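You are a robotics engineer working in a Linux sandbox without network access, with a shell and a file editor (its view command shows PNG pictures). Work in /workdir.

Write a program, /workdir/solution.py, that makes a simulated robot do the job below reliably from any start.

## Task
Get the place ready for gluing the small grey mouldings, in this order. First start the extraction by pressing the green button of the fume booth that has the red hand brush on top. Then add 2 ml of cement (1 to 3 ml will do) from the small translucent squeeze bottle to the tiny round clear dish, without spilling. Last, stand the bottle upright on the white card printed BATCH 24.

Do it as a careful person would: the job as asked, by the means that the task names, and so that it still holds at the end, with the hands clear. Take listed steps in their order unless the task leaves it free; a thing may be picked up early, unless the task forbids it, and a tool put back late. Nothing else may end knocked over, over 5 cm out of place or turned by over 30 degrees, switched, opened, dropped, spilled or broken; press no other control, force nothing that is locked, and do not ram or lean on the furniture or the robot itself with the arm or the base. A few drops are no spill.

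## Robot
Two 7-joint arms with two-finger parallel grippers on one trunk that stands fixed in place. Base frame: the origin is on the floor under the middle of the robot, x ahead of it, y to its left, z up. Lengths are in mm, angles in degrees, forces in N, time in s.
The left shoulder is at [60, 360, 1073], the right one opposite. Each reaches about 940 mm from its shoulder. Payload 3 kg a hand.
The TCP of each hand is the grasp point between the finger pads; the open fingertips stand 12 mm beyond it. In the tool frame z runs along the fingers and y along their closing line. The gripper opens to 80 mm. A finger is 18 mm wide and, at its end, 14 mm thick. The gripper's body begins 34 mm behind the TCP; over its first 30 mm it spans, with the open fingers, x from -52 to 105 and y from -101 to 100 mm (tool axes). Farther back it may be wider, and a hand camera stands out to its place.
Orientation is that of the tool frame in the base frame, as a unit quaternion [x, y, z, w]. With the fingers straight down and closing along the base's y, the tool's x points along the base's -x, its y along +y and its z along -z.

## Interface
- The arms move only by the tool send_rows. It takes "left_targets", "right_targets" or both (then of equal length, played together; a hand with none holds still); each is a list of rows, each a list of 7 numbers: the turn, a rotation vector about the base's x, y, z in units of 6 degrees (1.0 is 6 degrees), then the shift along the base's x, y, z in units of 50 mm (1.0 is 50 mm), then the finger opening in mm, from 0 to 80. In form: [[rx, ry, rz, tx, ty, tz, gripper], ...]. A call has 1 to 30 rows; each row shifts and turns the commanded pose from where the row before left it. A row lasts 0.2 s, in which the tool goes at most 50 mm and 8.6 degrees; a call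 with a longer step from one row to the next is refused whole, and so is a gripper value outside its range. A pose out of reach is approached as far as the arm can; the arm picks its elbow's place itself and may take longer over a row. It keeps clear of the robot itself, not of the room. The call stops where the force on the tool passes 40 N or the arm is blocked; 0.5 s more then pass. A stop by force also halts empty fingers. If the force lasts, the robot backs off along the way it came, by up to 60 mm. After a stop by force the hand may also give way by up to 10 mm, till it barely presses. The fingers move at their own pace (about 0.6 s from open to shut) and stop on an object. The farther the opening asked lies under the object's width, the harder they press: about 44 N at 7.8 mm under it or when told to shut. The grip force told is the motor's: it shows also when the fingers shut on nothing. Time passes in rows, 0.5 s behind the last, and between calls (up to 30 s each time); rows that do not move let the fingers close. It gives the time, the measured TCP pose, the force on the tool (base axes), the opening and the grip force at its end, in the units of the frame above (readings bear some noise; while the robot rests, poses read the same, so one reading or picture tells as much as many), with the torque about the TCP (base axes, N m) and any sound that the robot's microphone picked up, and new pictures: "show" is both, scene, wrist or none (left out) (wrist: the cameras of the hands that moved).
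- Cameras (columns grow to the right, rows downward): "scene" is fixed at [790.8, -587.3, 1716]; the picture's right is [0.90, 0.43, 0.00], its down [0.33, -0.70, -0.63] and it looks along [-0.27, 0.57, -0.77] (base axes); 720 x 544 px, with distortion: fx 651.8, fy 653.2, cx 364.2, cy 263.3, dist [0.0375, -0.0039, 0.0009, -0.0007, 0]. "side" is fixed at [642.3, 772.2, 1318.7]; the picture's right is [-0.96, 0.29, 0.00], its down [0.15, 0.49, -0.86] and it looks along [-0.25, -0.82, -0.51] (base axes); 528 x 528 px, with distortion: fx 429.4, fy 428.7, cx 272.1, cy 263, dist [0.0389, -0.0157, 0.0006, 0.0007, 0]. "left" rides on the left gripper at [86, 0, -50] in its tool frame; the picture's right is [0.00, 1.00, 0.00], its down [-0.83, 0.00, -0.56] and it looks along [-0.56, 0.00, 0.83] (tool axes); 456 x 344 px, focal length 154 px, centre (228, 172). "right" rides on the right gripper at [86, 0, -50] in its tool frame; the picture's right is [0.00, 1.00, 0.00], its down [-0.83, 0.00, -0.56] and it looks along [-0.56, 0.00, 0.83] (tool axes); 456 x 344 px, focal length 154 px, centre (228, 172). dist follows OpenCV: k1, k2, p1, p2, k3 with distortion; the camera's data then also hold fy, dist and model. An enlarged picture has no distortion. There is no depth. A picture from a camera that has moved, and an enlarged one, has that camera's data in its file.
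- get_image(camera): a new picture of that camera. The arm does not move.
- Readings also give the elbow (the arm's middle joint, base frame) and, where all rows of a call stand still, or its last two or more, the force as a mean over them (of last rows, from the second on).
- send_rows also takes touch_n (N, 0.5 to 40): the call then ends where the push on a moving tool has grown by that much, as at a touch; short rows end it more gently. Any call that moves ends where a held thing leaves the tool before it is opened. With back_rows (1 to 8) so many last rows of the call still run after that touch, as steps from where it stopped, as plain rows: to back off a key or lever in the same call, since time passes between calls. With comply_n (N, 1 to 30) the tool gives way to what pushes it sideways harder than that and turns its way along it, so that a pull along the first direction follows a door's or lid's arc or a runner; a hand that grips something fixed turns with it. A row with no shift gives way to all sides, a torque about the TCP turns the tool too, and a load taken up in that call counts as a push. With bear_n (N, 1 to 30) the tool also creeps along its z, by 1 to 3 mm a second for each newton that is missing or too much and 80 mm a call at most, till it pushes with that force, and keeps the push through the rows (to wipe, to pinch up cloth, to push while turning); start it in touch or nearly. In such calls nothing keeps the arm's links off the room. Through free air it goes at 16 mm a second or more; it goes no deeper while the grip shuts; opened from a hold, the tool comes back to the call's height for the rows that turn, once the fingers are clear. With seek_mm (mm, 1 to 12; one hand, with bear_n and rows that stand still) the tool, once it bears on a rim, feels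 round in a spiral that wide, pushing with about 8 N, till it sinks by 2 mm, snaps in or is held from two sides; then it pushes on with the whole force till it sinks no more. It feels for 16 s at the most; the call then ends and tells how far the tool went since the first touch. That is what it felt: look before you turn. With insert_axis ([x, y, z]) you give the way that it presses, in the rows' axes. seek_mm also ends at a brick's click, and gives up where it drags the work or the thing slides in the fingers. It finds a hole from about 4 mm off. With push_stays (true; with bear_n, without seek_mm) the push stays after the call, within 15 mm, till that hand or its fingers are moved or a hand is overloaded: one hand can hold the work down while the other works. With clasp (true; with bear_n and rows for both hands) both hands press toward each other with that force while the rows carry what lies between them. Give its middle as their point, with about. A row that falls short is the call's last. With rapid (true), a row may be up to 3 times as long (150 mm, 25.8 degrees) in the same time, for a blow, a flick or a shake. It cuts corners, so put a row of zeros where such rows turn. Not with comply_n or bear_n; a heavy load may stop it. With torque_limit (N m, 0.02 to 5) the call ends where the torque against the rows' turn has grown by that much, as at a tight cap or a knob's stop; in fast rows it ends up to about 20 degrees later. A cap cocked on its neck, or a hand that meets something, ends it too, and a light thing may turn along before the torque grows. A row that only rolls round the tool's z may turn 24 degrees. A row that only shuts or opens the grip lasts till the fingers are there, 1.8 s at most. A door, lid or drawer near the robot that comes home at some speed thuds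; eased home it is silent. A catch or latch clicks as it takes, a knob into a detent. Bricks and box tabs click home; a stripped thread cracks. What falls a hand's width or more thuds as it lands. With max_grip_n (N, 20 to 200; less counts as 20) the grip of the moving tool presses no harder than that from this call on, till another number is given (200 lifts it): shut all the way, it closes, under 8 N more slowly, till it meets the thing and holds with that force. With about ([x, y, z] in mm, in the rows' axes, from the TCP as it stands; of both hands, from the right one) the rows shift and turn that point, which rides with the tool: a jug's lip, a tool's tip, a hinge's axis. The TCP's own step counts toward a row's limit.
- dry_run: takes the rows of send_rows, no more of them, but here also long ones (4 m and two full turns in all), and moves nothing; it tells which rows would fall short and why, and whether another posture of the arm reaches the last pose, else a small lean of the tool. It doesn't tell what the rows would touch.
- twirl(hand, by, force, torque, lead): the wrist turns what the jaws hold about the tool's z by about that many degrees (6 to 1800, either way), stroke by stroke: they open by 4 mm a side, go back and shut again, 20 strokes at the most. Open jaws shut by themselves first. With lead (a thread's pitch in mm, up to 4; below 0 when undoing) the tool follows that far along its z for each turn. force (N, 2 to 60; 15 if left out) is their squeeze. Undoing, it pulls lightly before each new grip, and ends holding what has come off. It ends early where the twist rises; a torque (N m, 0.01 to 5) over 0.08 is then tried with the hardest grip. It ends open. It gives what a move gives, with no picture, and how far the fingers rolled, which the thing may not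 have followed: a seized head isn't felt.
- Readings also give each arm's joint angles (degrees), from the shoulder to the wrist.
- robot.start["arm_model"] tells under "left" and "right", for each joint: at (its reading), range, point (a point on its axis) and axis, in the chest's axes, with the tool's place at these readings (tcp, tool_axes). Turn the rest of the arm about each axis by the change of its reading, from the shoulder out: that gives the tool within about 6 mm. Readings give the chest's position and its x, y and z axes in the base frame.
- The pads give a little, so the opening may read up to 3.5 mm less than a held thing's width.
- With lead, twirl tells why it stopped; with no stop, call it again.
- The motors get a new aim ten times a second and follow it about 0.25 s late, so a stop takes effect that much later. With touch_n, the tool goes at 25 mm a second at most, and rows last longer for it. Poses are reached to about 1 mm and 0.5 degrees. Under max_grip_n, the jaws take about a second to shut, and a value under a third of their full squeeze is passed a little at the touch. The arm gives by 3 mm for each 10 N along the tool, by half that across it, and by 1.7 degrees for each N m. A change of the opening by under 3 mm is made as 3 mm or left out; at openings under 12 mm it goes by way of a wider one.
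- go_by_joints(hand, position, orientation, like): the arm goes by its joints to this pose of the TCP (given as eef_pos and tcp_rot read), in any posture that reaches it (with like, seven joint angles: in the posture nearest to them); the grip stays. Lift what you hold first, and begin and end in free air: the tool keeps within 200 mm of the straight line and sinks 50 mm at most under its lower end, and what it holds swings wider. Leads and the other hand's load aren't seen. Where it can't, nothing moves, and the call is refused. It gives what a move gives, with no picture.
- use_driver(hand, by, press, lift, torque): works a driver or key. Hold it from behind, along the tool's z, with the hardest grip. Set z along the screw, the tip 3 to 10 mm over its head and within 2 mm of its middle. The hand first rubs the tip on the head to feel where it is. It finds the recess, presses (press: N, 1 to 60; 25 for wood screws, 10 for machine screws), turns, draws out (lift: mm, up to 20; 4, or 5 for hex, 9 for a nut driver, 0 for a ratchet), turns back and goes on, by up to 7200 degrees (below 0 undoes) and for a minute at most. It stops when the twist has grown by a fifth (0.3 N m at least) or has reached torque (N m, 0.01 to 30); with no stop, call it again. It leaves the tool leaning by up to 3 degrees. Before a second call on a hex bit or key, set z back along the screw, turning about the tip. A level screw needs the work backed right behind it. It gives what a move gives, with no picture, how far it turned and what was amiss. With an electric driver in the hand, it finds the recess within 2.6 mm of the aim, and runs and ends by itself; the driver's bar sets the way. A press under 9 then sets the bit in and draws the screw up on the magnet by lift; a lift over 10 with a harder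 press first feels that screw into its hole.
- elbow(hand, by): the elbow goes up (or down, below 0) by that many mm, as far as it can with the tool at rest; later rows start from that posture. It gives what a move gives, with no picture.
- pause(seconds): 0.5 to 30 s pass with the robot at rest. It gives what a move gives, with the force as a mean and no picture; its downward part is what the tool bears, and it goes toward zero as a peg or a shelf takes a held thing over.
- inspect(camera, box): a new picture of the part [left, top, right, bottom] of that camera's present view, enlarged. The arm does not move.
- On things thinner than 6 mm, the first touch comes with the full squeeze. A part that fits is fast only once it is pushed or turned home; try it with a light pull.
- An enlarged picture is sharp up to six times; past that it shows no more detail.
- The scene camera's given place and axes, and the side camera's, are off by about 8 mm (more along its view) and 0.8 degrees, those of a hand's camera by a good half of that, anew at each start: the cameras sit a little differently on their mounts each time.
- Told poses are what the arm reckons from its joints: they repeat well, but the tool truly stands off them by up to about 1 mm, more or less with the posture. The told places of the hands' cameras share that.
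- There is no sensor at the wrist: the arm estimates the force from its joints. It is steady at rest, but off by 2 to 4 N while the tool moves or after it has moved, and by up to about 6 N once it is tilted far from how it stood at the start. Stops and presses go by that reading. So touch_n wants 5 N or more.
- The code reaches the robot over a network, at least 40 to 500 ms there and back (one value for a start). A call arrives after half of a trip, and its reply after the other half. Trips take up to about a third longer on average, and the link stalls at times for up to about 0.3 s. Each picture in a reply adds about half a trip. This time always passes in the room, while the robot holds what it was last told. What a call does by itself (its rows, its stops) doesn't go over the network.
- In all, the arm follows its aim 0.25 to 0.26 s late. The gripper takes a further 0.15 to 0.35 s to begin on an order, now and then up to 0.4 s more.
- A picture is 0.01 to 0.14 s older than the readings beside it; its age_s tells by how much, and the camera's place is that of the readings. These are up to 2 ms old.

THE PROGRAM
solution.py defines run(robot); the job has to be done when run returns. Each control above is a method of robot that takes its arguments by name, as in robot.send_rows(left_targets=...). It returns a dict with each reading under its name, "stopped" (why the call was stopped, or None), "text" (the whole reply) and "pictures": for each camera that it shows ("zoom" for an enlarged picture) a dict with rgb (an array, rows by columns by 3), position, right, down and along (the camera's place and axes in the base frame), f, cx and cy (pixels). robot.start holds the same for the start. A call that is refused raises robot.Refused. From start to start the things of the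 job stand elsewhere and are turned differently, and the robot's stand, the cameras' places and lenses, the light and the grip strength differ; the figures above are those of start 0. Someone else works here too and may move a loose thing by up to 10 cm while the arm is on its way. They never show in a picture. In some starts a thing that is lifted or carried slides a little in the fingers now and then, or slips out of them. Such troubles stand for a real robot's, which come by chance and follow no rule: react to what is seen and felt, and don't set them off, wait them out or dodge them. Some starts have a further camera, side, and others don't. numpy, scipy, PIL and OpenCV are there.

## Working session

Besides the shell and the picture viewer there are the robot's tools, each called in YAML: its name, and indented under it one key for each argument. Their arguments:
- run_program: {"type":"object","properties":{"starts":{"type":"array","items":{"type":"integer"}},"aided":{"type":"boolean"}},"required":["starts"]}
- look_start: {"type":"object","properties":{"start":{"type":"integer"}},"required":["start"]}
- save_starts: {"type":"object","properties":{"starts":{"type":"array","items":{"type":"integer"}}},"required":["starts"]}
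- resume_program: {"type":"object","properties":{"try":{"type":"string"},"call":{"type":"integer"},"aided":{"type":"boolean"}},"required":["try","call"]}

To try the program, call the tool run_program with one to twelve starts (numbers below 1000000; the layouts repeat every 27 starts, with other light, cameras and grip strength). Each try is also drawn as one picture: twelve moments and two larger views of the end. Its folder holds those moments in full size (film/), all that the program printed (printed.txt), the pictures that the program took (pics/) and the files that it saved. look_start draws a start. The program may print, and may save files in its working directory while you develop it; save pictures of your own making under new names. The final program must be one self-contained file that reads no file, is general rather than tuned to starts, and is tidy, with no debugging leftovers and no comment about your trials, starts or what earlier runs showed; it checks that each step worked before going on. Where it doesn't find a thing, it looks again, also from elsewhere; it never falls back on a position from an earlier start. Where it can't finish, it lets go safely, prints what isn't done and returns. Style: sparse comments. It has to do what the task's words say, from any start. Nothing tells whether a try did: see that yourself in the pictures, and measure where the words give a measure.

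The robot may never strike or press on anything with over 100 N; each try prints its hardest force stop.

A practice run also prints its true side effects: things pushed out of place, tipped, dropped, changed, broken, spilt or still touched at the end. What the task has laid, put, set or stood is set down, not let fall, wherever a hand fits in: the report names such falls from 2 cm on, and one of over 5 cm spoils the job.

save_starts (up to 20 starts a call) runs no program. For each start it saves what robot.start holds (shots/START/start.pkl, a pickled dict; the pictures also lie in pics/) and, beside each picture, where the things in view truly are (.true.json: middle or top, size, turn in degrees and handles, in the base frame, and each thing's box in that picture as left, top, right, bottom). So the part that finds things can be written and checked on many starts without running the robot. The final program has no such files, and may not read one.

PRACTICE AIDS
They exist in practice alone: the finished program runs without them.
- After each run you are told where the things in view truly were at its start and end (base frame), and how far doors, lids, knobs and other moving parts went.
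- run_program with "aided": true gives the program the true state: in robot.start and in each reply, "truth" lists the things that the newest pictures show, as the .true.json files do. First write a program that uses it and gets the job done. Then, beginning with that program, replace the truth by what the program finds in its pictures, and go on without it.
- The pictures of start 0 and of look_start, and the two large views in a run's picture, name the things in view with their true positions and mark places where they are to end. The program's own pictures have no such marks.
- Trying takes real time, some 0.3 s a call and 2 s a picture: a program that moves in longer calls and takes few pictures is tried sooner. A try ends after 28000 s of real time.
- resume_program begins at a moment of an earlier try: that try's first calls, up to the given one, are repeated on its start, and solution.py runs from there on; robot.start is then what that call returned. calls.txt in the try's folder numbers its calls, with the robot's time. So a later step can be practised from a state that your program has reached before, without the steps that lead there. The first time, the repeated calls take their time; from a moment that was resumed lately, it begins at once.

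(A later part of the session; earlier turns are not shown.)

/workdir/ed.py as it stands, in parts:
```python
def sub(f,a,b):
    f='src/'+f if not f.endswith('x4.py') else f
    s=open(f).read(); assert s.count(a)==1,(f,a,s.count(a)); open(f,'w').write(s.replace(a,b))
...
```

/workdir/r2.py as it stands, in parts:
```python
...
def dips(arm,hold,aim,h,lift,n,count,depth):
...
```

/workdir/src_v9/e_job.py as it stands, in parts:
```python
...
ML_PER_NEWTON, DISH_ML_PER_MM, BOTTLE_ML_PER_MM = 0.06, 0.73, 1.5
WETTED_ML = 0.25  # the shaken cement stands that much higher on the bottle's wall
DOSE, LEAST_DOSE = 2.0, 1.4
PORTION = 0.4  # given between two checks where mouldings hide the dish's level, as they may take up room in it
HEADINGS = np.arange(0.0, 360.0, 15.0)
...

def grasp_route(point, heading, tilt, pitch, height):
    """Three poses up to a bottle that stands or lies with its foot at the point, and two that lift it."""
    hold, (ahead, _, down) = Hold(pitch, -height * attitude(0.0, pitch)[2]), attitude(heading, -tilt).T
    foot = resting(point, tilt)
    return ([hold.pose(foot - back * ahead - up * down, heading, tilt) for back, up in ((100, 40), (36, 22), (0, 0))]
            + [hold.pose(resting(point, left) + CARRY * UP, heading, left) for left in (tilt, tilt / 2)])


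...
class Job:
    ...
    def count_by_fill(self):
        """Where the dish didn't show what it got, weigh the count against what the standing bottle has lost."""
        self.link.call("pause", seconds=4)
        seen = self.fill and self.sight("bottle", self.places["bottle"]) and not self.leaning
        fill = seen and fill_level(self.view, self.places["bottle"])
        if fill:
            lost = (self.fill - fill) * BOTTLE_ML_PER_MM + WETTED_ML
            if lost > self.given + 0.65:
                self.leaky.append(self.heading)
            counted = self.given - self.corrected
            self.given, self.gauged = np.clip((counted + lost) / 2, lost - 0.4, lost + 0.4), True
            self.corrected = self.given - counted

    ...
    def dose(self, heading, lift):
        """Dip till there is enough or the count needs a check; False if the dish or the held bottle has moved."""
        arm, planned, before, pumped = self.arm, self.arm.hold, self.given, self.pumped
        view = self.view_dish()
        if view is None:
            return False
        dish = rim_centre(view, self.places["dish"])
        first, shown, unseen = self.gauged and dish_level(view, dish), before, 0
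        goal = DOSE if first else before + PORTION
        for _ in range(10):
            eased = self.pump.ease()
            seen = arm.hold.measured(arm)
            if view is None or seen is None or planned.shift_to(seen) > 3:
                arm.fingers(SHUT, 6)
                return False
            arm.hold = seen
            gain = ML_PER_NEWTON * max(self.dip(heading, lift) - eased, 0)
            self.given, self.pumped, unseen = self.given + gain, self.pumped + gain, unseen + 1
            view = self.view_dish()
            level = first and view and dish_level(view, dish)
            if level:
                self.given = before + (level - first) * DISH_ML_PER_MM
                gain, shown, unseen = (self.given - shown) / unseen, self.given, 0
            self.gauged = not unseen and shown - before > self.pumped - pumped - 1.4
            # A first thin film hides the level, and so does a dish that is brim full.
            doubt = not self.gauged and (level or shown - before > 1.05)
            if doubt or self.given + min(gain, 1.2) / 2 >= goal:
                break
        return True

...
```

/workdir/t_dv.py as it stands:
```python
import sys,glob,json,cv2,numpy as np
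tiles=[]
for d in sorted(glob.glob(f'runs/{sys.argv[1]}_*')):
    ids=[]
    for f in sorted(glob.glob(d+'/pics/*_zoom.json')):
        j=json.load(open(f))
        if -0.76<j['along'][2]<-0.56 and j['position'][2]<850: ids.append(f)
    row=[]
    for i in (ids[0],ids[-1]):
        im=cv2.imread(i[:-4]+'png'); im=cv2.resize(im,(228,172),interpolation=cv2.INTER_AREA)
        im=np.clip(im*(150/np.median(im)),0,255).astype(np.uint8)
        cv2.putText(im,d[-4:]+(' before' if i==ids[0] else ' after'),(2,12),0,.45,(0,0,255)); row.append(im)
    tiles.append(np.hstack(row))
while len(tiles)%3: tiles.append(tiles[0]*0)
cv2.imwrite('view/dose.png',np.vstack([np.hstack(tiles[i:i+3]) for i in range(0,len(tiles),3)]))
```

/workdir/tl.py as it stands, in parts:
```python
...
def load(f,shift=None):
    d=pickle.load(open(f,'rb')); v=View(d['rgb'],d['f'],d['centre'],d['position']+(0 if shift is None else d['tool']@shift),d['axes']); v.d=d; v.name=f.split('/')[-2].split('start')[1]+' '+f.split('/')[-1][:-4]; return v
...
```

View /workdir/view/dose.png

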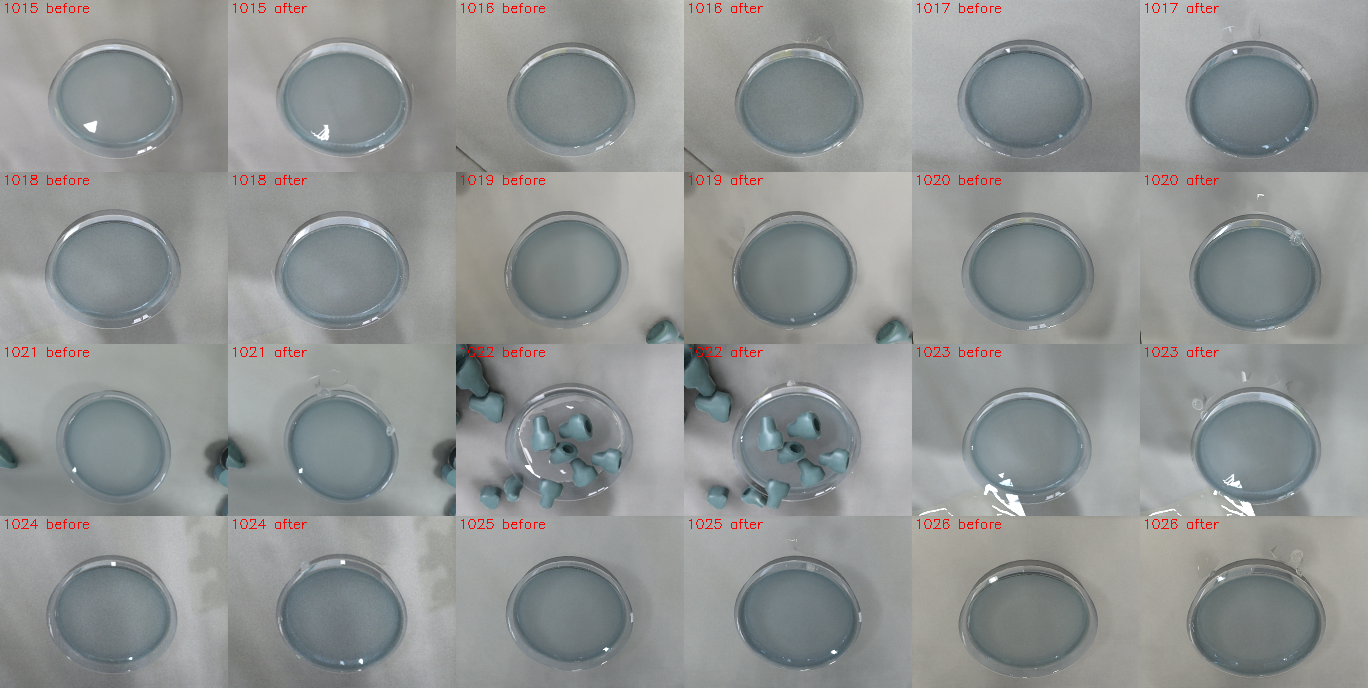

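run_program:
  starts: [1027,1028,1029,1030,1031,1032,1033,1034,1035,1036,1037,1038]

```text
start 1027: the program ran to its end; ended at 492 s after 248 calls; force stops 0; side effects: none; picture: runs/078_start1027/film.png
truly, at the start (base frame, mm): green start button of the left fume booth middle [844.0, -213.0, 898.0], slid to -0.0 (shut 0.0, open 4.0); squeeze bottle of plastic cement middle [570.0, 122.0, 791.0], turned -160.0 degrees; clear cement dish middle [685.0, 395.0, 753.0], turned 120.0 degrees; batch card middle [362.0, 191.0, 751.0], turned 153.0 degrees; cone peg middle [586.0, 204.0, 752.0], turned 150.0 degrees; cone peg middle [606.0, 220.0, 752.0], turned -70.0 degrees; cone peg middle [594.0, 187.0, 752.0], turned -30.0 degrees; cone peg middle [602.0, 201.0, 752.0], turned 160.0 degrees; cone peg middle [586.0, 173.0, 752.0], turned 70.0 degrees; cone peg middle [620.0, 221.0, 752.0], turned 10.0 degrees; cone peg middle [615.0, 195.0, 752.0], turned -10.0 degrees; cone peg middle [607.0, 181.0, 752.0], turned 25.0 degrees; cone peg middle [609.0, 163.0, 752.0], turned -140.0 degrees; cone peg middle [632.0, 208.0, 752.0], turned -120.0 degrees; cone peg middle [630.0, 192.0, 752.0], turned 110.0 degrees; plain-headed moulding middle [650.0, 277.0, 754.0], turned -65.0 degrees
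truly, at the end (base frame, mm): green start button of the left fume booth middle [844.0, -213.0, 898.0], slid to -0.0 (shut 0.0, open 4.0); squeeze bottle of plastic cement middle [363.0, 190.0, 794.0], turned 78.0 degrees; clear cement dish middle [686.0, 395.0, 753.0], turned 120.0 degrees; batch card middle [362.0, 191.0, 751.0], turned 153.0 degrees
truly, parts that move: green start button of the left fume booth slides from 0 (shut) to 4 (open) mm: -0 at the start, -0 to 3.4 on the way, -0 at the end; red stop button of the left fume booth slides from 0 (shut) to 4 (open) mm: -0 at the start, -0 to -0 on the way, -0 at the end; fan speed knob of the left fume booth turns from 0 (shut) to 120 (open) degrees: 0 at the start, 0 to 0 on the way, 0 at the end
Done: the extraction is on, about 1.6 ml were added, and the bottle stands on the card.

start 1028: the program ran to its end; ended at 203 s after 113 calls; force stops 0; side effects: none; picture: runs/078_start1028/film.png
truly, at the start (base frame, mm): green start button of the left fume booth middle [844.0, -213.0, 898.0], slid to -0.0 (shut 0.0, open 4.0); squeeze bottle of plastic cement middle [562.0, 254.0, 791.0], turned 68.0 degrees; clear cement dish middle [473.0, 316.0, 753.0], turned -9.0 degrees; batch card middle [364.0, 299.0, 751.0], turned 97.0 degrees; red stop button of the left fume booth middle [844.0, -219.0, 985.0], slid to -0.0 (shut 0.0, open 4.0); big blue parts bin middle [639.0, -307.0, 790.0], turned -95.0 degrees; fan speed knob of the left fume booth middle [841.0, -219.0, 820.0], turned to 0.0 degrees (shut 0.0, open 120.0); black-headed moulding middle [654.0, -55.0, 754.0], turned 80.0 degrees; black-headed moulding middle [642.0, -37.0, 754.0], turned -130.0 degrees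; black-headed moulding middle [688.0, -37.0, 754.0], turned -60.0 degrees; black-headed moulding middle [628.0, -21.0, 754.0], turned 170.0 degrees; black-headed moulding middle [706.0, -32.0, 754.0], turned 30.0 degrees; black-headed moulding middle [613.0, -12.0, 754.0], turned 110.0 degrees; black-headed moulding middle [724.0, -17.0, 754.0], turned -30.0 degrees; black-headed moulding middle [599.0, -4.0, 754.0], turned -160.0 degrees; white stirring stick middle [829.0, -227.0, 753.0], turned 28.0 degrees
truly, at the end (base frame, mm): green start button of the left fume booth middle [844.0, -213.0, 898.0], slid to -0.0 (shut 0.0, open 4.0); squeeze bottle of plastic cement middle [363.0, 299.0, 794.0], turned 52.0 degrees; clear cement dish middle [473.0, 316.0, 753.0], turned -9.0 degrees; batch card middle [364.0, 299.0, 751.0], turned 97.0 degrees
truly, parts that move: green start button of the left fume booth slides from 0 (shut) to 4 (open) mm: -0 at the start, -0 to 3.7 on the way, -0 at the end; red stop button of the left fume booth slides from 0 (shut) to 4 (open) mm: -0 at the start, -0 to -0 on the way, -0 at the end; fan speed knob of the left fume booth turns from 0 (shut) to 120 (open) degrees: 0 at the start, 0 to 0 on the way, 0 at the end
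Done: the extraction is on, about 2.4 ml were added, and the bottle stands on the card.

start 1029: the program ran to its end; ended at 561 s after 284 calls; force stops 0; side effects: none; picture: runs/078_start1029/film.png
truly, at the start (base frame, mm): green start button of the left fume booth middle [894.0, -213.0, 898.0], slid to -0.0 (shut 0.0, open 4.0); squeeze bottle of plastic cement middle [632.0, 341.0, 791.0], turned -170.0 degrees; clear cement dish middle [745.0, 388.0, 753.0], turned -38.0 degrees; batch card middle [408.0, 274.0, 751.0], turned 162.0 degrees; plain-headed moulding middle [700.0, 277.0, 754.0], turned -65.0 degrees; cone peg middle [652.0, 201.0, 752.0], turned 160.0 degrees; cone peg middle [644.0, 187.0, 752.0], turned -30.0 degrees; cone peg middle [682.0, 208.0, 752.0], turned -120.0 degrees; cone peg middle [665.0, 195.0, 752.0], turned -10.0 degrees; cone peg middle [659.0, 163.0, 752.0], turned -140.0 degrees; sheet of paper with paint spots middle [958.0, 405.0, 1060.0], its own corners [[904.0, 456.0, 1060.0], [912.0, 346.0, 1060.0], [1012.0, 353.0, 1060.0], [1004.0, 463.0, 1060.0]], 100% lying open; cone peg middle [732.0, 127.0, 752.0], turned 50.0 degrees; beige tray of sorted mouldings middle [717.0, -641.0, 759.0], turned -96.0 degrees; crumpled tape scrap middle [807.0, 185.0, 753.0], turned -125.0 degrees; plate moulding middle [844.0, 317.0, 752.0], turned -30.0 degrees; plate moulding middle [845.0, 299.0, 752.0], turned 80.0 degrees
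truly, at the end (base frame, mm): green start button of the left fume booth middle [894.0, -213.0, 898.0], slid to -0.0 (shut 0.0, open 4.0); squeeze bottle of plastic cement middle [409.0, 274.0, 794.0], turned 28.0 degrees; clear cement dish middle [752.0, 393.0, 753.0], turned -30.0 degrees; batch card middle [408.0, 274.0, 751.0], turned 162.0 degrees
truly, parts that move: green start button of the left fume booth slides from 0 (shut) to 4 (open) mm: -0 at the start, -0 to 3.7 on the way, -0 at the end; red stop button of the left fume booth slides from 0 (shut) to 4 (open) mm: -0 at the start, -0 to -0 on the way, -0 at the end; fan speed knob of the left fume booth turns from 0 (shut) to 120 (open) degrees: 0 at the start, 0 to 0 on the way, 0 at the end; thumb key of the lighter slides from 0 (shut) to 5 (open) mm: -0 at the start, -0 to -0 on the way, -0 at the end
Done: the extraction is on, about 1.7 ml were added, and the bottle stands on the card.

start 1030: the program ran to its end; ended at 189 s after 115 calls; force stops 0; side effects: none; picture: runs/078_start1030/film.png
truly, at the start (base frame, mm): green start button of the left fume booth middle [844.0, -163.0, 898.0], slid to -0.0 (shut 0.0, open 4.0); squeeze bottle of plastic cement middle [523.0, 483.0, 791.0], turned 66.0 degrees; clear cement dish middle [522.0, 130.0, 753.0], turned 31.0 degrees; batch card middle [468.0, 240.0, 751.0], turned -62.0 degrees; red stop button of the left fume booth middle [844.0, -169.0, 985.0], slid to -0.0 (shut 0.0, open 4.0); big blue parts bin middle [639.0, -257.0, 790.0], turned -95.0 degrees; fan speed knob of the left fume booth middle [841.0, -169.0, 820.0], turned to 0.0 degrees (shut 0.0, open 120.0); cone peg middle [586.0,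 254.0, 752.0], turned 150.0 degrees; cone peg middle [586.0, 223.0, 752.0], turned 70.0 degrees; cone peg middle [594.0, 237.0, 752.0], turned -30.0 degrees; black-headed moulding middle [654.0, -5.0, 754.0], turned 80.0 degrees; cone peg middle [602.0, 251.0, 752.0], turned 160.0 degrees; cone peg middle [606.0, 270.0, 752.0], turned -70.0 degrees; cone peg middle [607.0, 231.0, 752.0], turned 25.0 degrees; cone peg middle [609.0, 213.0, 752.0], turned -140.0 degrees; black-headed moulding middle [677.0, 2.0, 754.0], turned -80.0 degrees
truly, at the end (base frame, mm): green start button of the left fume booth middle [844.0, -163.0, 898.0], slid to -0.0 (shut 0.0, open 4.0); squeeze bottle of plastic cement middle [469.0, 240.0, 794.0], turned -145.0 degrees; clear cement dish middle [522.0, 130.0, 753.0], turned 31.0 degrees; batch card middle [468.0, 240.0, 751.0], turned -62.0 degrees
truly, parts that move: green start button of the left fume booth slides from 0 (shut) to 4 (open) mm: -0 at the start, -0 to 3.7 on the way, -0 at the end; red stop button of the left fume booth slides from 0 (shut) to 4 (open) mm: -0 at the start, -0 to -0 on the way, -0 at the end; fan speed knob of the left fume booth turns from 0 (shut) to 120 (open) degrees: 0 at the start, 0 to 0 on the way, 0 at the end
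Done: the extraction is on, about 2.2 ml were added, and the bottle stands on the card.

start 1031: the program ran to its end; ended at 190 s after 102 calls; force stops 0; side effects: none; picture: runs/078_start1031/film.png
truly, at the start (base frame, mm): green start button of the left fume booth middle [844.0, -213.0, 898.0], slid to -0.0 (shut 0.0, open 4.0); squeeze bottle of plastic cement middle [568.0, 270.0, 791.0], turned -58.0 degrees; clear cement dish middle [638.0, 97.0, 753.0], turned -171.0 degrees; batch card middle [450.0, 183.0, 751.0], turned 156.0 degrees; cone peg middle [606.0, 220.0, 752.0], turned -70.0 degrees; cone peg middle [586.0, 204.0, 752.0], turned 150.0 degrees; cone peg middle [620.0, 221.0, 752.0], turned 10.0 degrees; cone peg middle [602.0, 201.0, 752.0], turned 160.0 degrees; cone peg middle [632.0, 208.0, 752.0], turned -120.0 degrees; cone peg middle [615.0, 195.0, 752.0], turned -10.0 degrees; cone peg middle [594.0, 187.0, 752.0], turned -30.0 degrees; plain-headed moulding middle [650.0, 277.0, 754.0], turned -65.0 degrees; cone peg middle [630.0, 192.0, 752.0], turned 110.0 degrees; cone peg middle [607.0, 181.0, 752.0], turned 25.0 degrees; cone peg middle [586.0, 173.0, 752.0], turned 70.0 degrees; cone peg middle [609.0, 163.0, 752.0], turned -140.0 degrees
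truly, at the end (base frame, mm): green start button of the left fume booth middle [844.0, -213.0, 898.0], slid to -0.0 (shut 0.0, open 4.0); squeeze bottle of plastic cement middle [450.0, 182.0, 794.0], turned 107.0 degrees; clear cement dish middle [638.0, 97.0, 753.0], turned -171.0 degrees; batch card middle [450.0, 183.0, 751.0], turned 156.0 degrees
truly, parts that move: green start button of the left fume booth slides from 0 (shut) to 4 (open) mm: -0 at the start, -0 to 3.5 on the way, -0 at the end; red stop button of the left fume booth slides from 0 (shut) to 4 (open) mm: -0 at the start, -0 to -0 on the way, -0 at the end; fan speed knob of the left fume booth turns from 0 (shut) to 120 (open) degrees: 0 at the start, 0 to 0 on the way, 0 at the end
Done: the extraction is on, about 1.9 ml were added, and the bottle stands on the card.

start 1032: the program ran to its end; ended at 280 s after 148 calls; force stops 0; side effects: none; picture: runs/078_start1032/film.png
truly, at the start (base frame, mm): green start button of the left fume booth middle [894.0, -363.0, 898.0], slid to -0.0 (shut 0.0, open 4.0); squeeze bottle of plastic cement middle [597.0, 59.0, 791.0], turned 99.0 degrees; clear cement dish middle [785.0, 255.0, 753.0], turned 41.0 degrees; batch card middle [363.0, 234.0, 751.0], turned 28.0 degrees; cone peg middle [636.0, 54.0, 752.0], turned 150.0 degrees; cone peg middle [656.0, 70.0, 752.0], turned -70.0 degrees; cone peg middle [652.0, 51.0, 752.0], turned 160.0 degrees; plain-headed moulding middle [700.0, 127.0, 754.0], turned -65.0 degrees; cone peg middle [670.0, 71.0, 752.0], turned 10.0 degrees; cone peg middle [644.0, 37.0, 752.0], turned -30.0 degrees; cone peg middle [636.0, 23.0, 752.0], turned 70.0 degrees;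 cone peg middle [682.0, 58.0, 752.0], turned -120.0 degrees; cone peg middle [665.0, 45.0, 752.0], turned -10.0 degrees; cone peg middle [657.0, 31.0, 752.0], turned 25.0 degrees; cone peg middle [680.0, 42.0, 752.0], turned 110.0 degrees; sheet of paper with paint spots middle [958.0, 255.0, 1060.0], its own corners [[904.0, 306.0, 1060.0], [912.0, 196.0, 1060.0], [1012.0, 203.0, 1060.0], [1004.0, 313.0, 1060.0]], 100% lying open
truly, at the end (base frame, mm): green start button of the left fume booth middle [894.0, -363.0, 898.0], slid to -0.0 (shut 0.0, open 4.0); squeeze bottle of plastic cement middle [362.0, 234.0, 794.0], turned -163.0 degrees; clear cement dish middle [785.0, 255.0, 753.0], turned 41.0 degrees; batch card middle [363.0, 234.0, 751.0], turned 28.0 degrees
truly, parts that move: green start button of the left fume booth slides from 0 (shut) to 4 (open) mm: -0 at the start, -0 to 4 on the way, -0 at the end; red stop button of the left fume booth slides from 0 (shut) to 4 (open) mm: -0 at the start, -0 to -0 on the way, -0 at the end; fan speed knob of the left fume booth turns from 0 (shut) to 120 (open) degrees: 0 at the start, 0 to 0 on the way, 0 at the end
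Done: the extraction is on, about 2.3 ml were added, and the bottle stands on the card.

start 1033: the program ran to its end; ended at 241 s after 139 calls; force stops 0; side effects: none; picture: runs/078_start1033/film.png
truly, at the start (base frame, mm): green start button of the left fume booth middle [411.0, -783.0, 898.0], slid to -0.0 (shut 0.0, open 4.0); squeeze bottle of plastic cement middle [536.0, -177.0, 791.0], turned -142.0 degrees; clear cement dish middle [388.0, -242.0, 753.0], turned 122.0 degrees; batch card middle [482.0, 11.0, 751.0], turned 17.0 degrees; red stop button of the left fume booth middle [407.0, -787.0, 985.0], slid to -0.0 (shut 0.0, open 4.0); black-headed moulding middle [389.0, -537.0, 754.0], turned 35.0 degrees; black-headed moulding middle [410.0, -548.0, 754.0], turned -125.0 degrees; black-headed moulding middle [393.0, -516.0, 754.0], turned -175.0 degrees; black-headed moulding middle [425.0, -548.0, 754.0], turned -105.0 degrees; black-headed moulding middle [394.0, -495.0, 754.0], turned 125.0 degrees; black-headed moulding middle [441.0, -557.0, 754.0], turned -15.0 degrees; black-headed moulding middle [390.0, -478.0, 754.0], turned 65.0 degrees; black-headed moulding middle [385.0, -462.0, 754.0], turned 155.0 degrees; black-headed moulding middle [465.0, -559.0, 754.0], turned -75.0 degrees; black-headed moulding middle [405.0, -451.0, 754.0], turned 105.0 degrees; black-headed moulding middle [482.0, -552.0, 754.0], turned -60.0 degrees
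truly, at the end (base frame, mm): green start button of the left fume booth middle [411.0, -783.0, 898.0], slid to -0.0 (shut 0.0, open 4.0); squeeze bottle of plastic cement middle [481.0, 12.0, 794.0], turned 157.0 degrees; clear cement dish middle [388.0, -242.0, 753.0], turned 122.0 degrees; batch card middle [482.0, 11.0, 751.0], turned 17.0 degrees; red stop button of the left fume booth middle [407.0, -787.0, 985.0], slid to -0.0 (shut 0.0, open 4.0)
truly, parts that move: green start button of the left fume booth slides from 0 (shut) to 4 (open) mm: -0 at the start, -0 to 4 on the way, -0 at the end; red stop button of the left fume booth slides from 0 (shut) to 4 (open) mm: -0 at the start, -0 to -0 on the way, -0 at the end; fan speed knob of the left fume booth turns from 0 (shut) to 120 (open) degrees: 0 at the start, 0 to 0 on the way, 0 at the end
Done: the extraction is on, about 1.9 ml were added, and the bottle stands on the card.

start 1034: the program ran to its end; ended at 260 s after 150 calls; force stops 0; side effects: none; picture: runs/078_start1034/film.png
truly, at the start (base frame, mm): green start button of the left fume booth middle [894.0, -263.0, 898.0], slid to -0.0 (shut 0.0, open 4.0); squeeze bottle of plastic cement middle [609.0, 203.0, 791.0], turned 43.0 degrees; clear cement dish middle [810.0, 221.0, 753.0], turned 3.0 degrees; batch card middle [415.0, 310.0, 751.0], turned 154.0 degrees; cone peg middle [636.0, 154.0, 752.0], turned 150.0 degrees; cone peg middle [656.0, 170.0, 752.0], turned -70.0 degrees; cone peg middle [652.0, 151.0, 752.0], turned 160.0 degrees; cone peg middle [644.0, 137.0, 752.0], turned -30.0 degrees; cone peg middle [670.0, 171.0, 752.0], turned 10.0 degrees; cone peg middle [636.0, 123.0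, 752.0], turned 70.0 degrees; cone peg middle [665.0, 145.0, 752.0], turned -10.0 degrees; plain-headed moulding middle [700.0, 227.0, 754.0], turned -65.0 degrees; cone peg middle [657.0, 131.0, 752.0], turned 25.0 degrees; cone peg middle [682.0, 158.0, 752.0], turned -120.0 degrees; cone peg middle [659.0, 113.0, 752.0], turned -140.0 degrees; cone peg middle [680.0, 142.0, 752.0], turned 110.0 degrees
truly, at the end (base frame, mm): green start button of the left fume booth middle [894.0, -263.0, 898.0], slid to -0.0 (shut 0.0, open 4.0); squeeze bottle of plastic cement middle [416.0, 309.0, 794.0], turned -28.0 degrees; clear cement dish middle [810.0, 221.0, 753.0], turned 3.0 degrees; batch card middle [415.0, 310.0, 751.0], turned 154.0 degrees
truly, parts that move: green start button of the left fume booth slides from 0 (shut) to 4 (open) mm: -0 at the start, -0 to 3.7 on the way, -0 at the end; red stop button of the left fume booth slides from 0 (shut) to 4 (open) mm: -0 at the start, -0 to -0 on the way, -0 at the end; fan speed knob of the left fume booth turns from 0 (shut) to 120 (open) degrees: 0 at the start, 0 to 0 on the way, 0 at the end
Done: the extraction is on, about 2.0 ml were added, and the bottle stands on the card.

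start 1035: the program ran to its end; ended at 179 s after 100 calls; force stops 0; side effects: none; picture: runs/078_start1035/film.png
truly, at the start (base frame, mm): green start button of the left fume booth middle [794.0, -163.0, 898.0], slid to -0.0 (shut 0.0, open 4.0); squeeze bottle of plastic cement middle [461.0, 362.0, 791.0], turned 138.0 degrees; clear cement dish middle [420.0, 270.0, 753.0], turned -88.0 degrees; batch card middle [310.0, 366.0, 751.0], turned 4.0 degrees; red stop button of the left fume booth middle [794.0, -169.0, 985.0], slid to -0.0 (shut 0.0, open 4.0); sheet of paper with paint spots middle [858.0, 455.0, 1060.0], its own corners [[804.0, 506.0, 1060.0], [812.0, 396.0, 1060.0], [912.0, 403.0, 1060.0], [904.0, 513.0, 1060.0]], 100% lying open; fan speed knob of the left fume booth middle [791.0, -169.0, 820.0], turned to 0.0 degrees (shut 0.0, open 120.0); big blue parts bin middle [589.0, -257.0, 790.0], turned -95.0 degrees; plain-headed moulding middle [600.0, 327.0, 754.0], turned -65.0 degrees; black-headed moulding middle [604.0, -5.0, 754.0], turned 80.0 degrees; black-headed moulding middle [627.0, 2.0, 754.0], turned -80.0 degrees; cone peg middle [556.0, 270.0, 752.0], turned -70.0 degrees; cone peg middle [570.0, 272.0, 752.0], turned 10.0 degrees; black-headed moulding middle [592.0, 13.0, 754.0], turned -130.0 degrees; black-headed moulding middle [638.0, 13.0, 754.0], turned -60.0 degrees; cone peg middle [536.0, 254.0, 752.0], turned 150.0 degrees
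truly, at the end (base frame, mm): green start button of the left fume booth middle [794.0, -163.0, 898.0], slid to -0.0 (shut 0.0, open 4.0); squeeze bottle of plastic cement middle [300.0, 362.0, 794.0], turned -16.0 degrees; clear cement dish middle [420.0, 270.0, 753.0], turned -88.0 degrees; batch card middle [310.0, 366.0, 751.0], turned 4.0 degrees
truly, parts that move: green start button of the left fume booth slides from 0 (shut) to 4 (open) mm: -0 at the start, -0 to 3.6 on the way, -0 at the end; red stop button of the left fume booth slides from 0 (shut) to 4 (open) mm: -0 at the start, -0 to -0 on the way, -0 at the end; fan speed knob of the left fume booth turns from 0 (shut) to 120 (open) degrees: 0 at the start, 0 to 0 on the way, 0 at the end
Done: the extraction is on, about 2.0 ml were added, and the bottle stands on the card.

start 1036: the program ran to its end; ended at 221 s after 125 calls; force stops 0; side effects: none; picture: runs/078_start1036/film.png
truly, at the start (base frame, mm): green start button of the left fume booth middle [894.0, -163.0, 898.0], slid to -0.0 (shut 0.0, open 4.0); squeeze bottle of plastic cement middle [622.0, 393.0, 791.0], turned 19.0 degrees; clear cement dish middle [784.0, 321.0, 753.0], turned 58.0 degrees; batch card middle [528.0, 222.0, 751.0], turned -87.0 degrees; red stop button of the left fume booth middle [894.0, -169.0, 985.0], slid to -0.0 (shut 0.0, open 4.0); big blue parts bin middle [689.0, -257.0, 790.0], turned -95.0 degrees; cone peg middle [636.0, 254.0, 752.0], turned 150.0 degrees; cone peg middle [656.0, 270.0, 752.0], turned -70.0 degrees; cone peg middle [652.0, 251.0, 752.0], turned 160.0 degrees; cone peg middle [644.0, 237.0, 752.0], turned -30.0 degrees; cone peg middle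 [670.0, 271.0, 752.0], turned 10.0 degrees; plain-headed moulding middle [700.0, 327.0, 754.0], turned -65.0 degrees; cone peg middle [636.0, 223.0, 752.0], turned 70.0 degrees; cone peg middle [665.0, 245.0, 752.0], turned -10.0 degrees; cone peg middle [682.0, 258.0, 752.0], turned -120.0 degrees; cone peg middle [657.0, 231.0, 752.0], turned 25.0 degrees
truly, at the end (base frame, mm): green start button of the left fume booth middle [894.0, -163.0, 898.0], slid to -0.0 (shut 0.0, open 4.0); squeeze bottle of plastic cement middle [528.0, 221.0, 794.0], turned -140.0 degrees; clear cement dish middle [784.0, 321.0, 753.0], turned 58.0 degrees; batch card middle [528.0, 222.0, 751.0], turned -87.0 degrees
truly, parts that move: green start button of the left fume booth slides from 0 (shut) to 4 (open) mm: -0 at the start, -0 to 3.6 on the way, -0 at the end; red stop button of the left fume booth slides from 0 (shut) to 4 (open) mm: -0 at the start, -0 to -0 on the way, -0 at the end; fan speed knob of the left fume booth turns from 0 (shut) to 120 (open) degrees: 0 at the start, 0 to 0 on the way, 0 at the end; thumb key of the lighter slides from 0 (shut) to 5 (open) mm: -0 at the start, -0 to -0 on the way, -0 at the end
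Done: the extraction is on, about 2.0 ml were added, and the bottle stands on the card.

start 1037: the program ran to its end; ended at 176 s after 105 calls; force stops 0; side effects: none; picture: runs/078_start1037/film.png
truly, at the start (base frame, mm): green start button of the left fume booth middle [794.0, -163.0, 898.0], slid to -0.0 (shut 0.0, open 4.0); squeeze bottle of plastic cement middle [548.0, 447.0, 791.0], turned 179.0 degrees; clear cement dish middle [561.0, 377.0, 753.0], turned -178.0 degrees; batch card middle [331.0, 387.0, 751.0], turned 129.0 degrees; beige tray of sorted mouldings middle [617.0, -591.0, 759.0], turned -96.0 degrees; cone peg middle [536.0, 254.0, 752.0], turned 150.0 degrees; cone peg middle [556.0, 270.0, 752.0], turned -70.0 degrees; cone peg middle [552.0, 251.0, 752.0], turned 160.0 degrees; cone peg middle [544.0, 237.0, 752.0], turned -30.0 degrees; cone peg middle [570.0, 272.0, 752.0], turned 10.0 degrees; plain-headed moulding middle [600.0, 327.0, 754.0], turned -65.0 degrees; cone peg middle [536.0, 223.0, 752.0], turned 70.0 degrees; cone peg middle [565.0, 245.0, 752.0], turned -10.0 degrees; cone peg middle [582.0, 258.0, 752.0], turned -120.0 degrees; cone peg middle [557.0, 231.0, 752.0], turned 25.0 degrees; small moulding middle [624.0, 383.0, 752.0], turned -40.0 degrees
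truly, at the end (base frame, mm): green start button of the left fume booth middle [794.0, -163.0, 898.0], slid to -0.0 (shut 0.0, open 4.0); squeeze bottle of plastic cement middle [331.0, 387.0, 794.0], turned -124.0 degrees; clear cement dish middle [561.0, 377.0, 753.0], turned -178.0 degrees; batch card middle [331.0, 387.0, 751.0], turned 129.0 degrees
truly, parts that move: green start button of the left fume booth slides from 0 (shut) to 4 (open) mm: -0 at the start, -0 to 3.7 on the way, -0 at the end; red stop button of the left fume booth slides from 0 (shut) to 4 (open) mm: -0 at the start, -0 to -0 on the way, -0 at the end; fan speed knob of the left fume booth turns from 0 (shut) to 120 (open) degrees: 0 at the start, 0 to 0 on the way, 0 at the end
Done: the extraction is on, about 2.0 ml were added, and the bottle stands on the card.

start 1038: the program ran to its end; ended at 206 s after 112 calls; force stops 0; side effects: none; picture: runs/078_start1038/film.png
truly, at the start (base frame, mm): green start button of the left fume booth middle [894.0, -213.0, 898.0], slid to -0.0 (shut 0.0, open 4.0); squeeze bottle of plastic cement middle [593.0, 116.0, 791.0], turned 45.0 degrees; clear cement dish middle [677.0, 122.0, 753.0], turned -152.0 degrees; batch card middle [468.0, 440.0, 751.0], turned 100.0 degrees; plain-headed moulding middle [700.0, 277.0, 754.0], turned -65.0 degrees; sheet of paper with paint spots middle [958.0, 405.0, 1060.0], its own corners [[904.0, 456.0, 1060.0], [912.0, 346.0, 1060.0], [1012.0, 353.0, 1060.0], [1004.0, 463.0, 1060.0]], 100% lying open; crumpled tape scrap middle [807.0, 185.0, 753.0], turned -125.0 degrees; blue dispensing needle middle [798.0, 168.0, 753.0], turned -148.0 degrees; crumpled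 tape scrap middle [825.0, 176.0, 753.0], turned -40.0 degrees; plain-headed moulding middle [850.0, 281.0, 754.0], turned 110.0 degrees; black-headed moulding middle [668.0, 33.0, 754.0], turned 110.0 degrees; thumb key of the lighter middle [857.0, 181.0, 756.0], slid to -0.0 (shut 0.0, open 5.0); plain-headed moulding middle [861.0, 351.0, 754.0], turned 30.0 degrees; black-headed moulding middle [655.0, 17.0, 754.0], turned 150.0 degrees; black-headed moulding middle [769.0, 55.0, 754.0], turned 60.0 degrees; black-headed moulding middle [786.0, 55.0, 754.0], turned 110.0 degrees
truly, at the end (base frame, mm): green start button of the left fume booth middle [894.0, -213.0, 898.0], slid to -0.0 (shut 0.0, open 4.0); squeeze bottle of plastic cement middle [470.0, 440.0, 794.0], turned -120.0 degrees; clear cement dish middle [677.0, 122.0, 753.0], turned -152.0 degrees; batch card middle [468.0, 440.0, 751.0], turned 100.0 degrees
truly, parts that move: green start button of the left fume booth slides from 0 (shut) to 4 (open) mm: -0 at the start, -0 to 3.8 on the way, -0 at the end; thumb key of the lighter slides from 0 (shut) to 5 (open) mm: -0 at the start, -0 to -0 on the way, -0 at the end; red stop button of the left fume booth slides from 0 (shut) to 4 (open) mm: -0 at the start, -0 to -0 on the way, -0 at the end; fan speed knob of the left fume booth turns from 0 (shut) to 120 (open) degrees: 0 at the start, 0 to 0 on the way, 0 at the end
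Done: the extraction is on, about 2.3 ml were added, and the bottle stands on the card.
```

```bash
cd /workdir; cat > t_seq.py <<'EOF'
import sys,glob,json,cv2,numpy as np
d=glob.glob(f'runs/*_start{sys.argv[1]}')[-1]; a,b=int(sys.argv[2]),int(sys.argv[3]); cols=int(sys.argv[4]) if len(sys.argv)>4 else 12
w=1368//cols; h=w*3//4; T=[]
for f in sorted(glob.glob(d+'/pics/*_zoom.png'))[a:b]:
    im=cv2.resize(cv2.imread(f),(w,h),interpolation=cv2.INTER_AREA); cv2.putText(im,f[-12:-9],(1,10),0,.35,(0,0,255)); T.append(im)
while len(T)%cols: T.append(T[0]*0)
cv2.imwrite('view/seq.png',np.vstack([np.hstack(T[i:i+cols]) for i in range(0,len(T),cols)])); print(len(glob.glob(d+'/pics/*_zoom.png')))
EOF
python t_seq.py 1029 14 170 14
```

```text
121
```

View /workdir/view/seq.png

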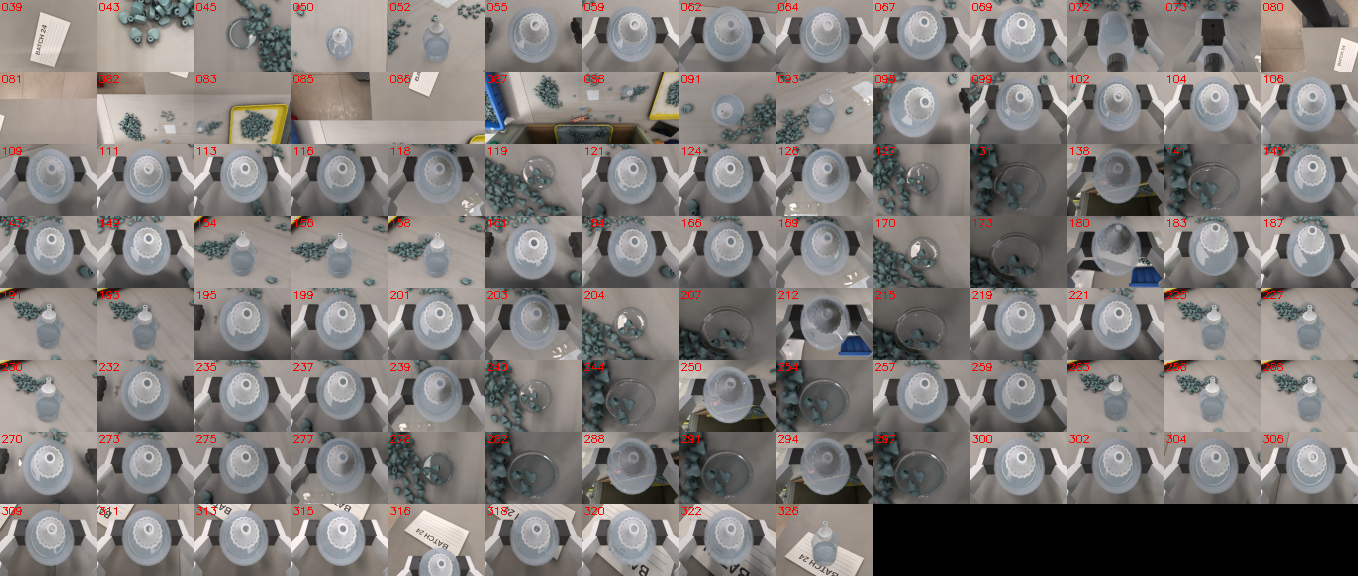

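```bash
cd /workdir && python t_dv.py 078; cat > t_cls.py <<'EOF'
import sys,glob,json,itertools
for d in sorted(glob.glob(f'runs/{sys.argv[1]}_*')):
    s=[]
    for f in sorted(glob.glob(d+'/pics/*_zoom.json'))[5:]:
        j=json.load(open(f)); a,z=j['along'][2],j['position'][2]
        s.append('S' if z>1100 else 'v' if z>945 else 'b' if z>920 and a>-.95 else 'T' if a<-.97 else 'D' if z<850 and a>-.78 else 'o' if z<897 else '.')
    print(d[-4:],''.join(k+(str(n) if (n:=len(list(g)))>1 else '') for k,g in itertools.groupby(s)))
EOF
python t_cls.py 077; python t_cls.py 078
```

```text
1015 S8v4bo.5T2D11.10ob
1016 S8vTv2bo.6T2D11.6ob
1017 S8v4bo.6T2D11.9ob
1018 S8vbTvbo.2vbo.8T2D7.9ob
1019 S8v4bo.9T2D15.11ob
1020 S8v4bo.2T2D11.8ob
1021 S8v4bo.9T2D11.12ob
1022 S8v4bo.6T2D3.5ob3o.3vbo.5T2D3.4ob3o.5T2D3.9ob
1023 S8v4bo.6T2D15.10ob
1024 S8v4bo.6T2D11.14ob
1025 S8v4bo.10T2D11.11ob
1026 S8v4bo.2b2.2T2D9.7ob
1027 S8v4bo.6T2D3.6ob3o.6T2D3.5ob3o.6T2D3.5ob3o.6T2D3.9ob
1028 S8vTv2bo.5T2D15.6ob
1029 S8v5bo.5T2S8vbo.8T2.2T2D3.2ob3o.2T2D2.ob2o.2T2D3.ob3o.2T2D3.ob3o.2T2D5.11ob
1030 S8vTv2bo.2b3.3T2D13.6ob
1031 S8v4bo.5T2D9b2.5ob
1032 S8v4bo.2vbo.6T2D19.11ob
1033 S8v4bo.5vbo.2T2D17.8ob
1034 S8v4bo.2vbo.4vbo.3T2D2.2T2D9.11ob
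1035 S8vTv2bo.5T2D9.7ob
1036 S8v4bo.4vbo.4T2D13.7ob
1037 S8vTv2bo.5T2D11.7ob
1038 S8v4bo.5T2D9.12ob
```

View /workdir/view/dose.png

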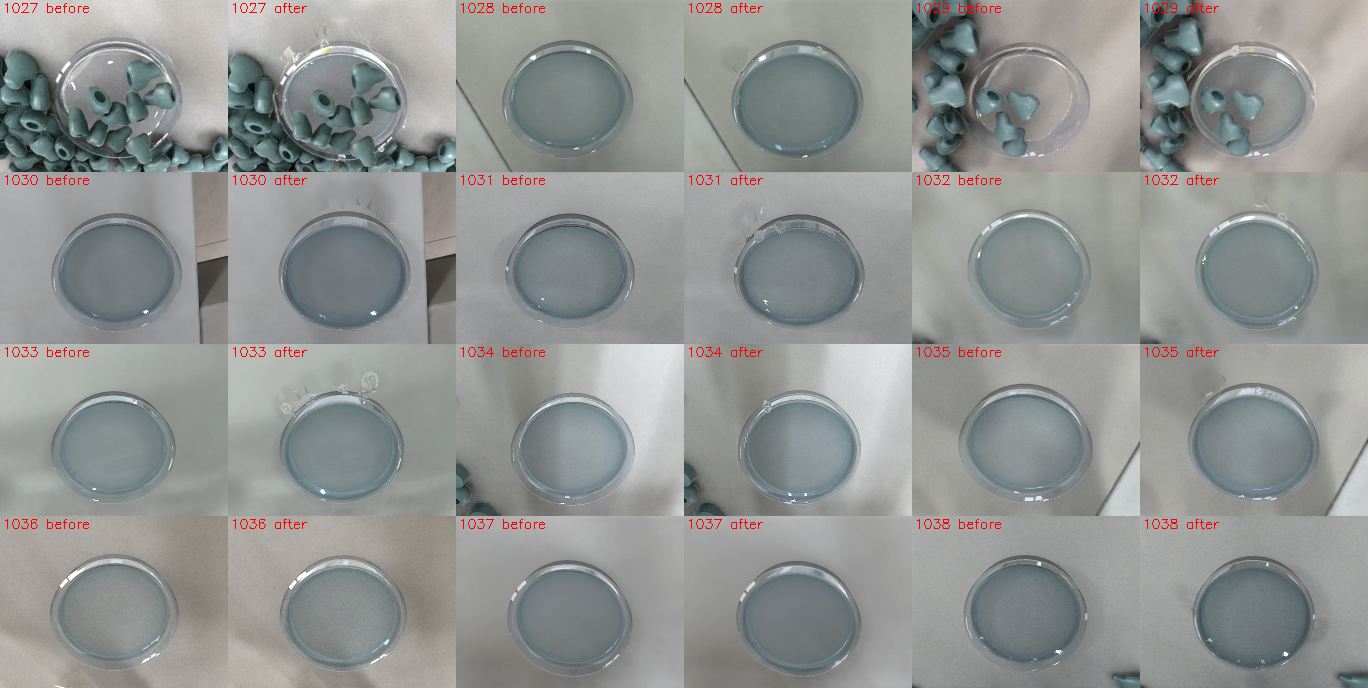

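```bash
cd /workdir && cat > t_dt.py <<'EOF'
import sys,glob,json,cv2,numpy as np
rows=[]
for s in sys.argv[1:]:
    d=sorted(glob.glob(f'runs/*_start{s}'))[-1]; ids=[]
    for f in sorted(glob.glob(d+'/pics/*_zoom.json')):
        j=json.load(open(f))
        if -0.76<j['along'][2]<-0.56 and j['position'][2]<850: ids.append(f)
    T=[]
    for i in ids[::2][:8]:
        im=cv2.imread(i[:-4]+'png')[10:260,80:376]; im=cv2.resize(im,(171,144),interpolation=cv2.INTER_AREA).astype(float)
        im=np.clip((im-np.median(im))*2+140,0,255).astype(np.uint8); cv2.putText(im,s,(2,12),0,.4,(0,0,255)); T.append(im)
    while len(T)<8: T.append(T[0]*0)
    rows.append(np.hstack(T))
cv2.imwrite('view/dips.png',np.vstack(rows))
EOF
python t_dt.py 1033 1031 1030 1026 1023 1021
```

```text
(no output)
```

View /workdir/view/dips.png

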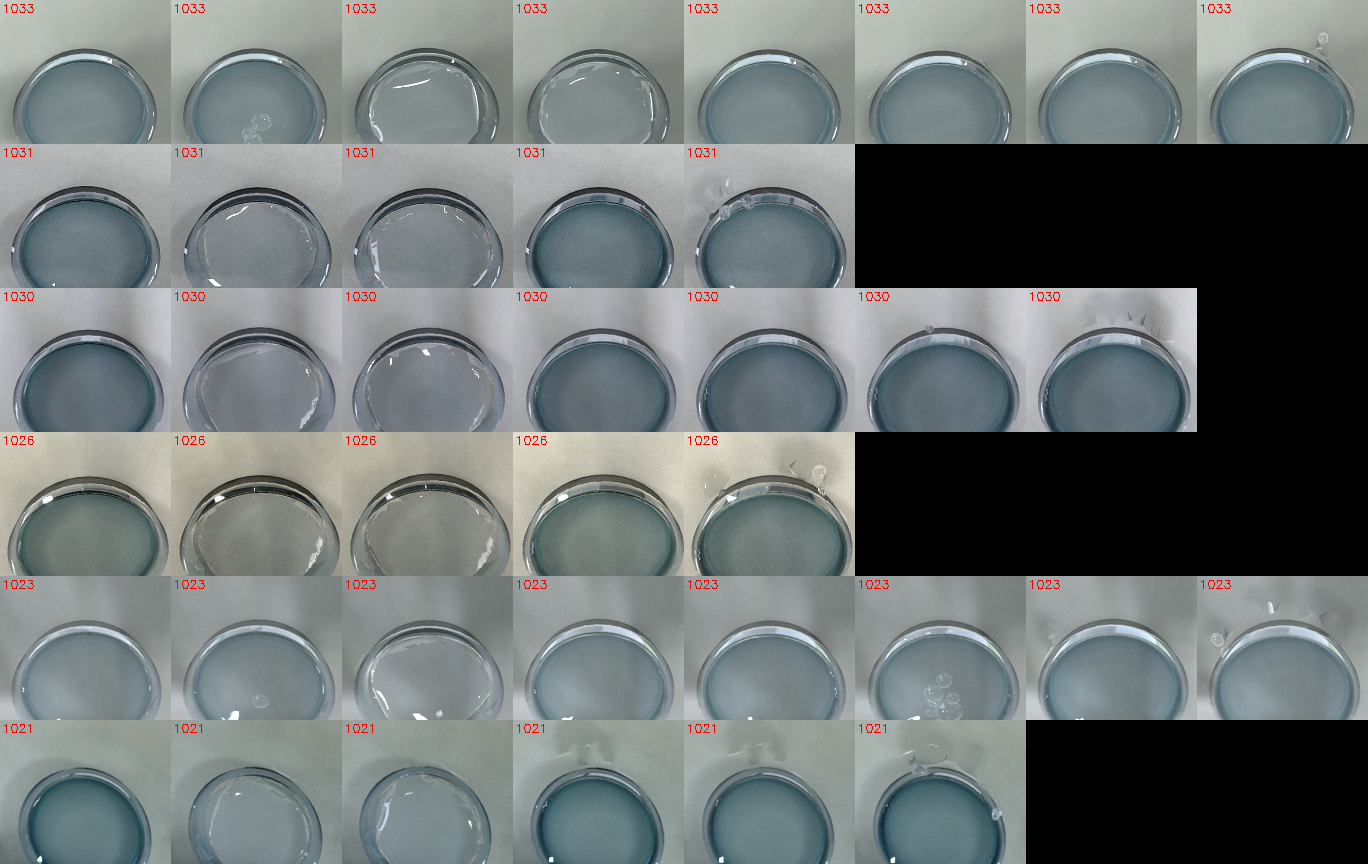

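```bash
cd /workdir && cat > p.py <<'EOF'
from ed import *
f='e_job.py'
sub(f,'''DOSE, LEAST_DOSE = 2.0, 1.4
''','''DOSE, LEAST_DOSE = 1.75, 1.4  # a little under 2 ml, as the jet splashes out of a nearly full dish
''')
sub(f,'''def grasp_route(point''','''def blend(counted, measured):
    """An amount by the strokes' count and by a level; where the two differ much, the level is trusted."""
    return np.clip((counted + measured) / 2, measured - 0.4, measured + 0.4)


def grasp_route(point''')
sub(f,'''np.clip((counted + lost) / 2, lost - 0.4, lost + 0.4), True''','''blend(counted, lost), True''')
sub(f,'''self.given = before + (level - first) * DISH_ML_PER_MM''','''self.given = before + blend(self.pumped - pumped, (level - first) * DISH_ML_PER_MM)''')
sub(f,'''shown - before > self.pumped - pumped - 1.4''','''shown - before > self.pumped - pumped - 1.0''')
EOF
python p.py; python build.py dev.py x4.py; awk 'length>120' src/*.py; python t_sim.py 0 4 | tail -1
```

```text
4 of 4
```

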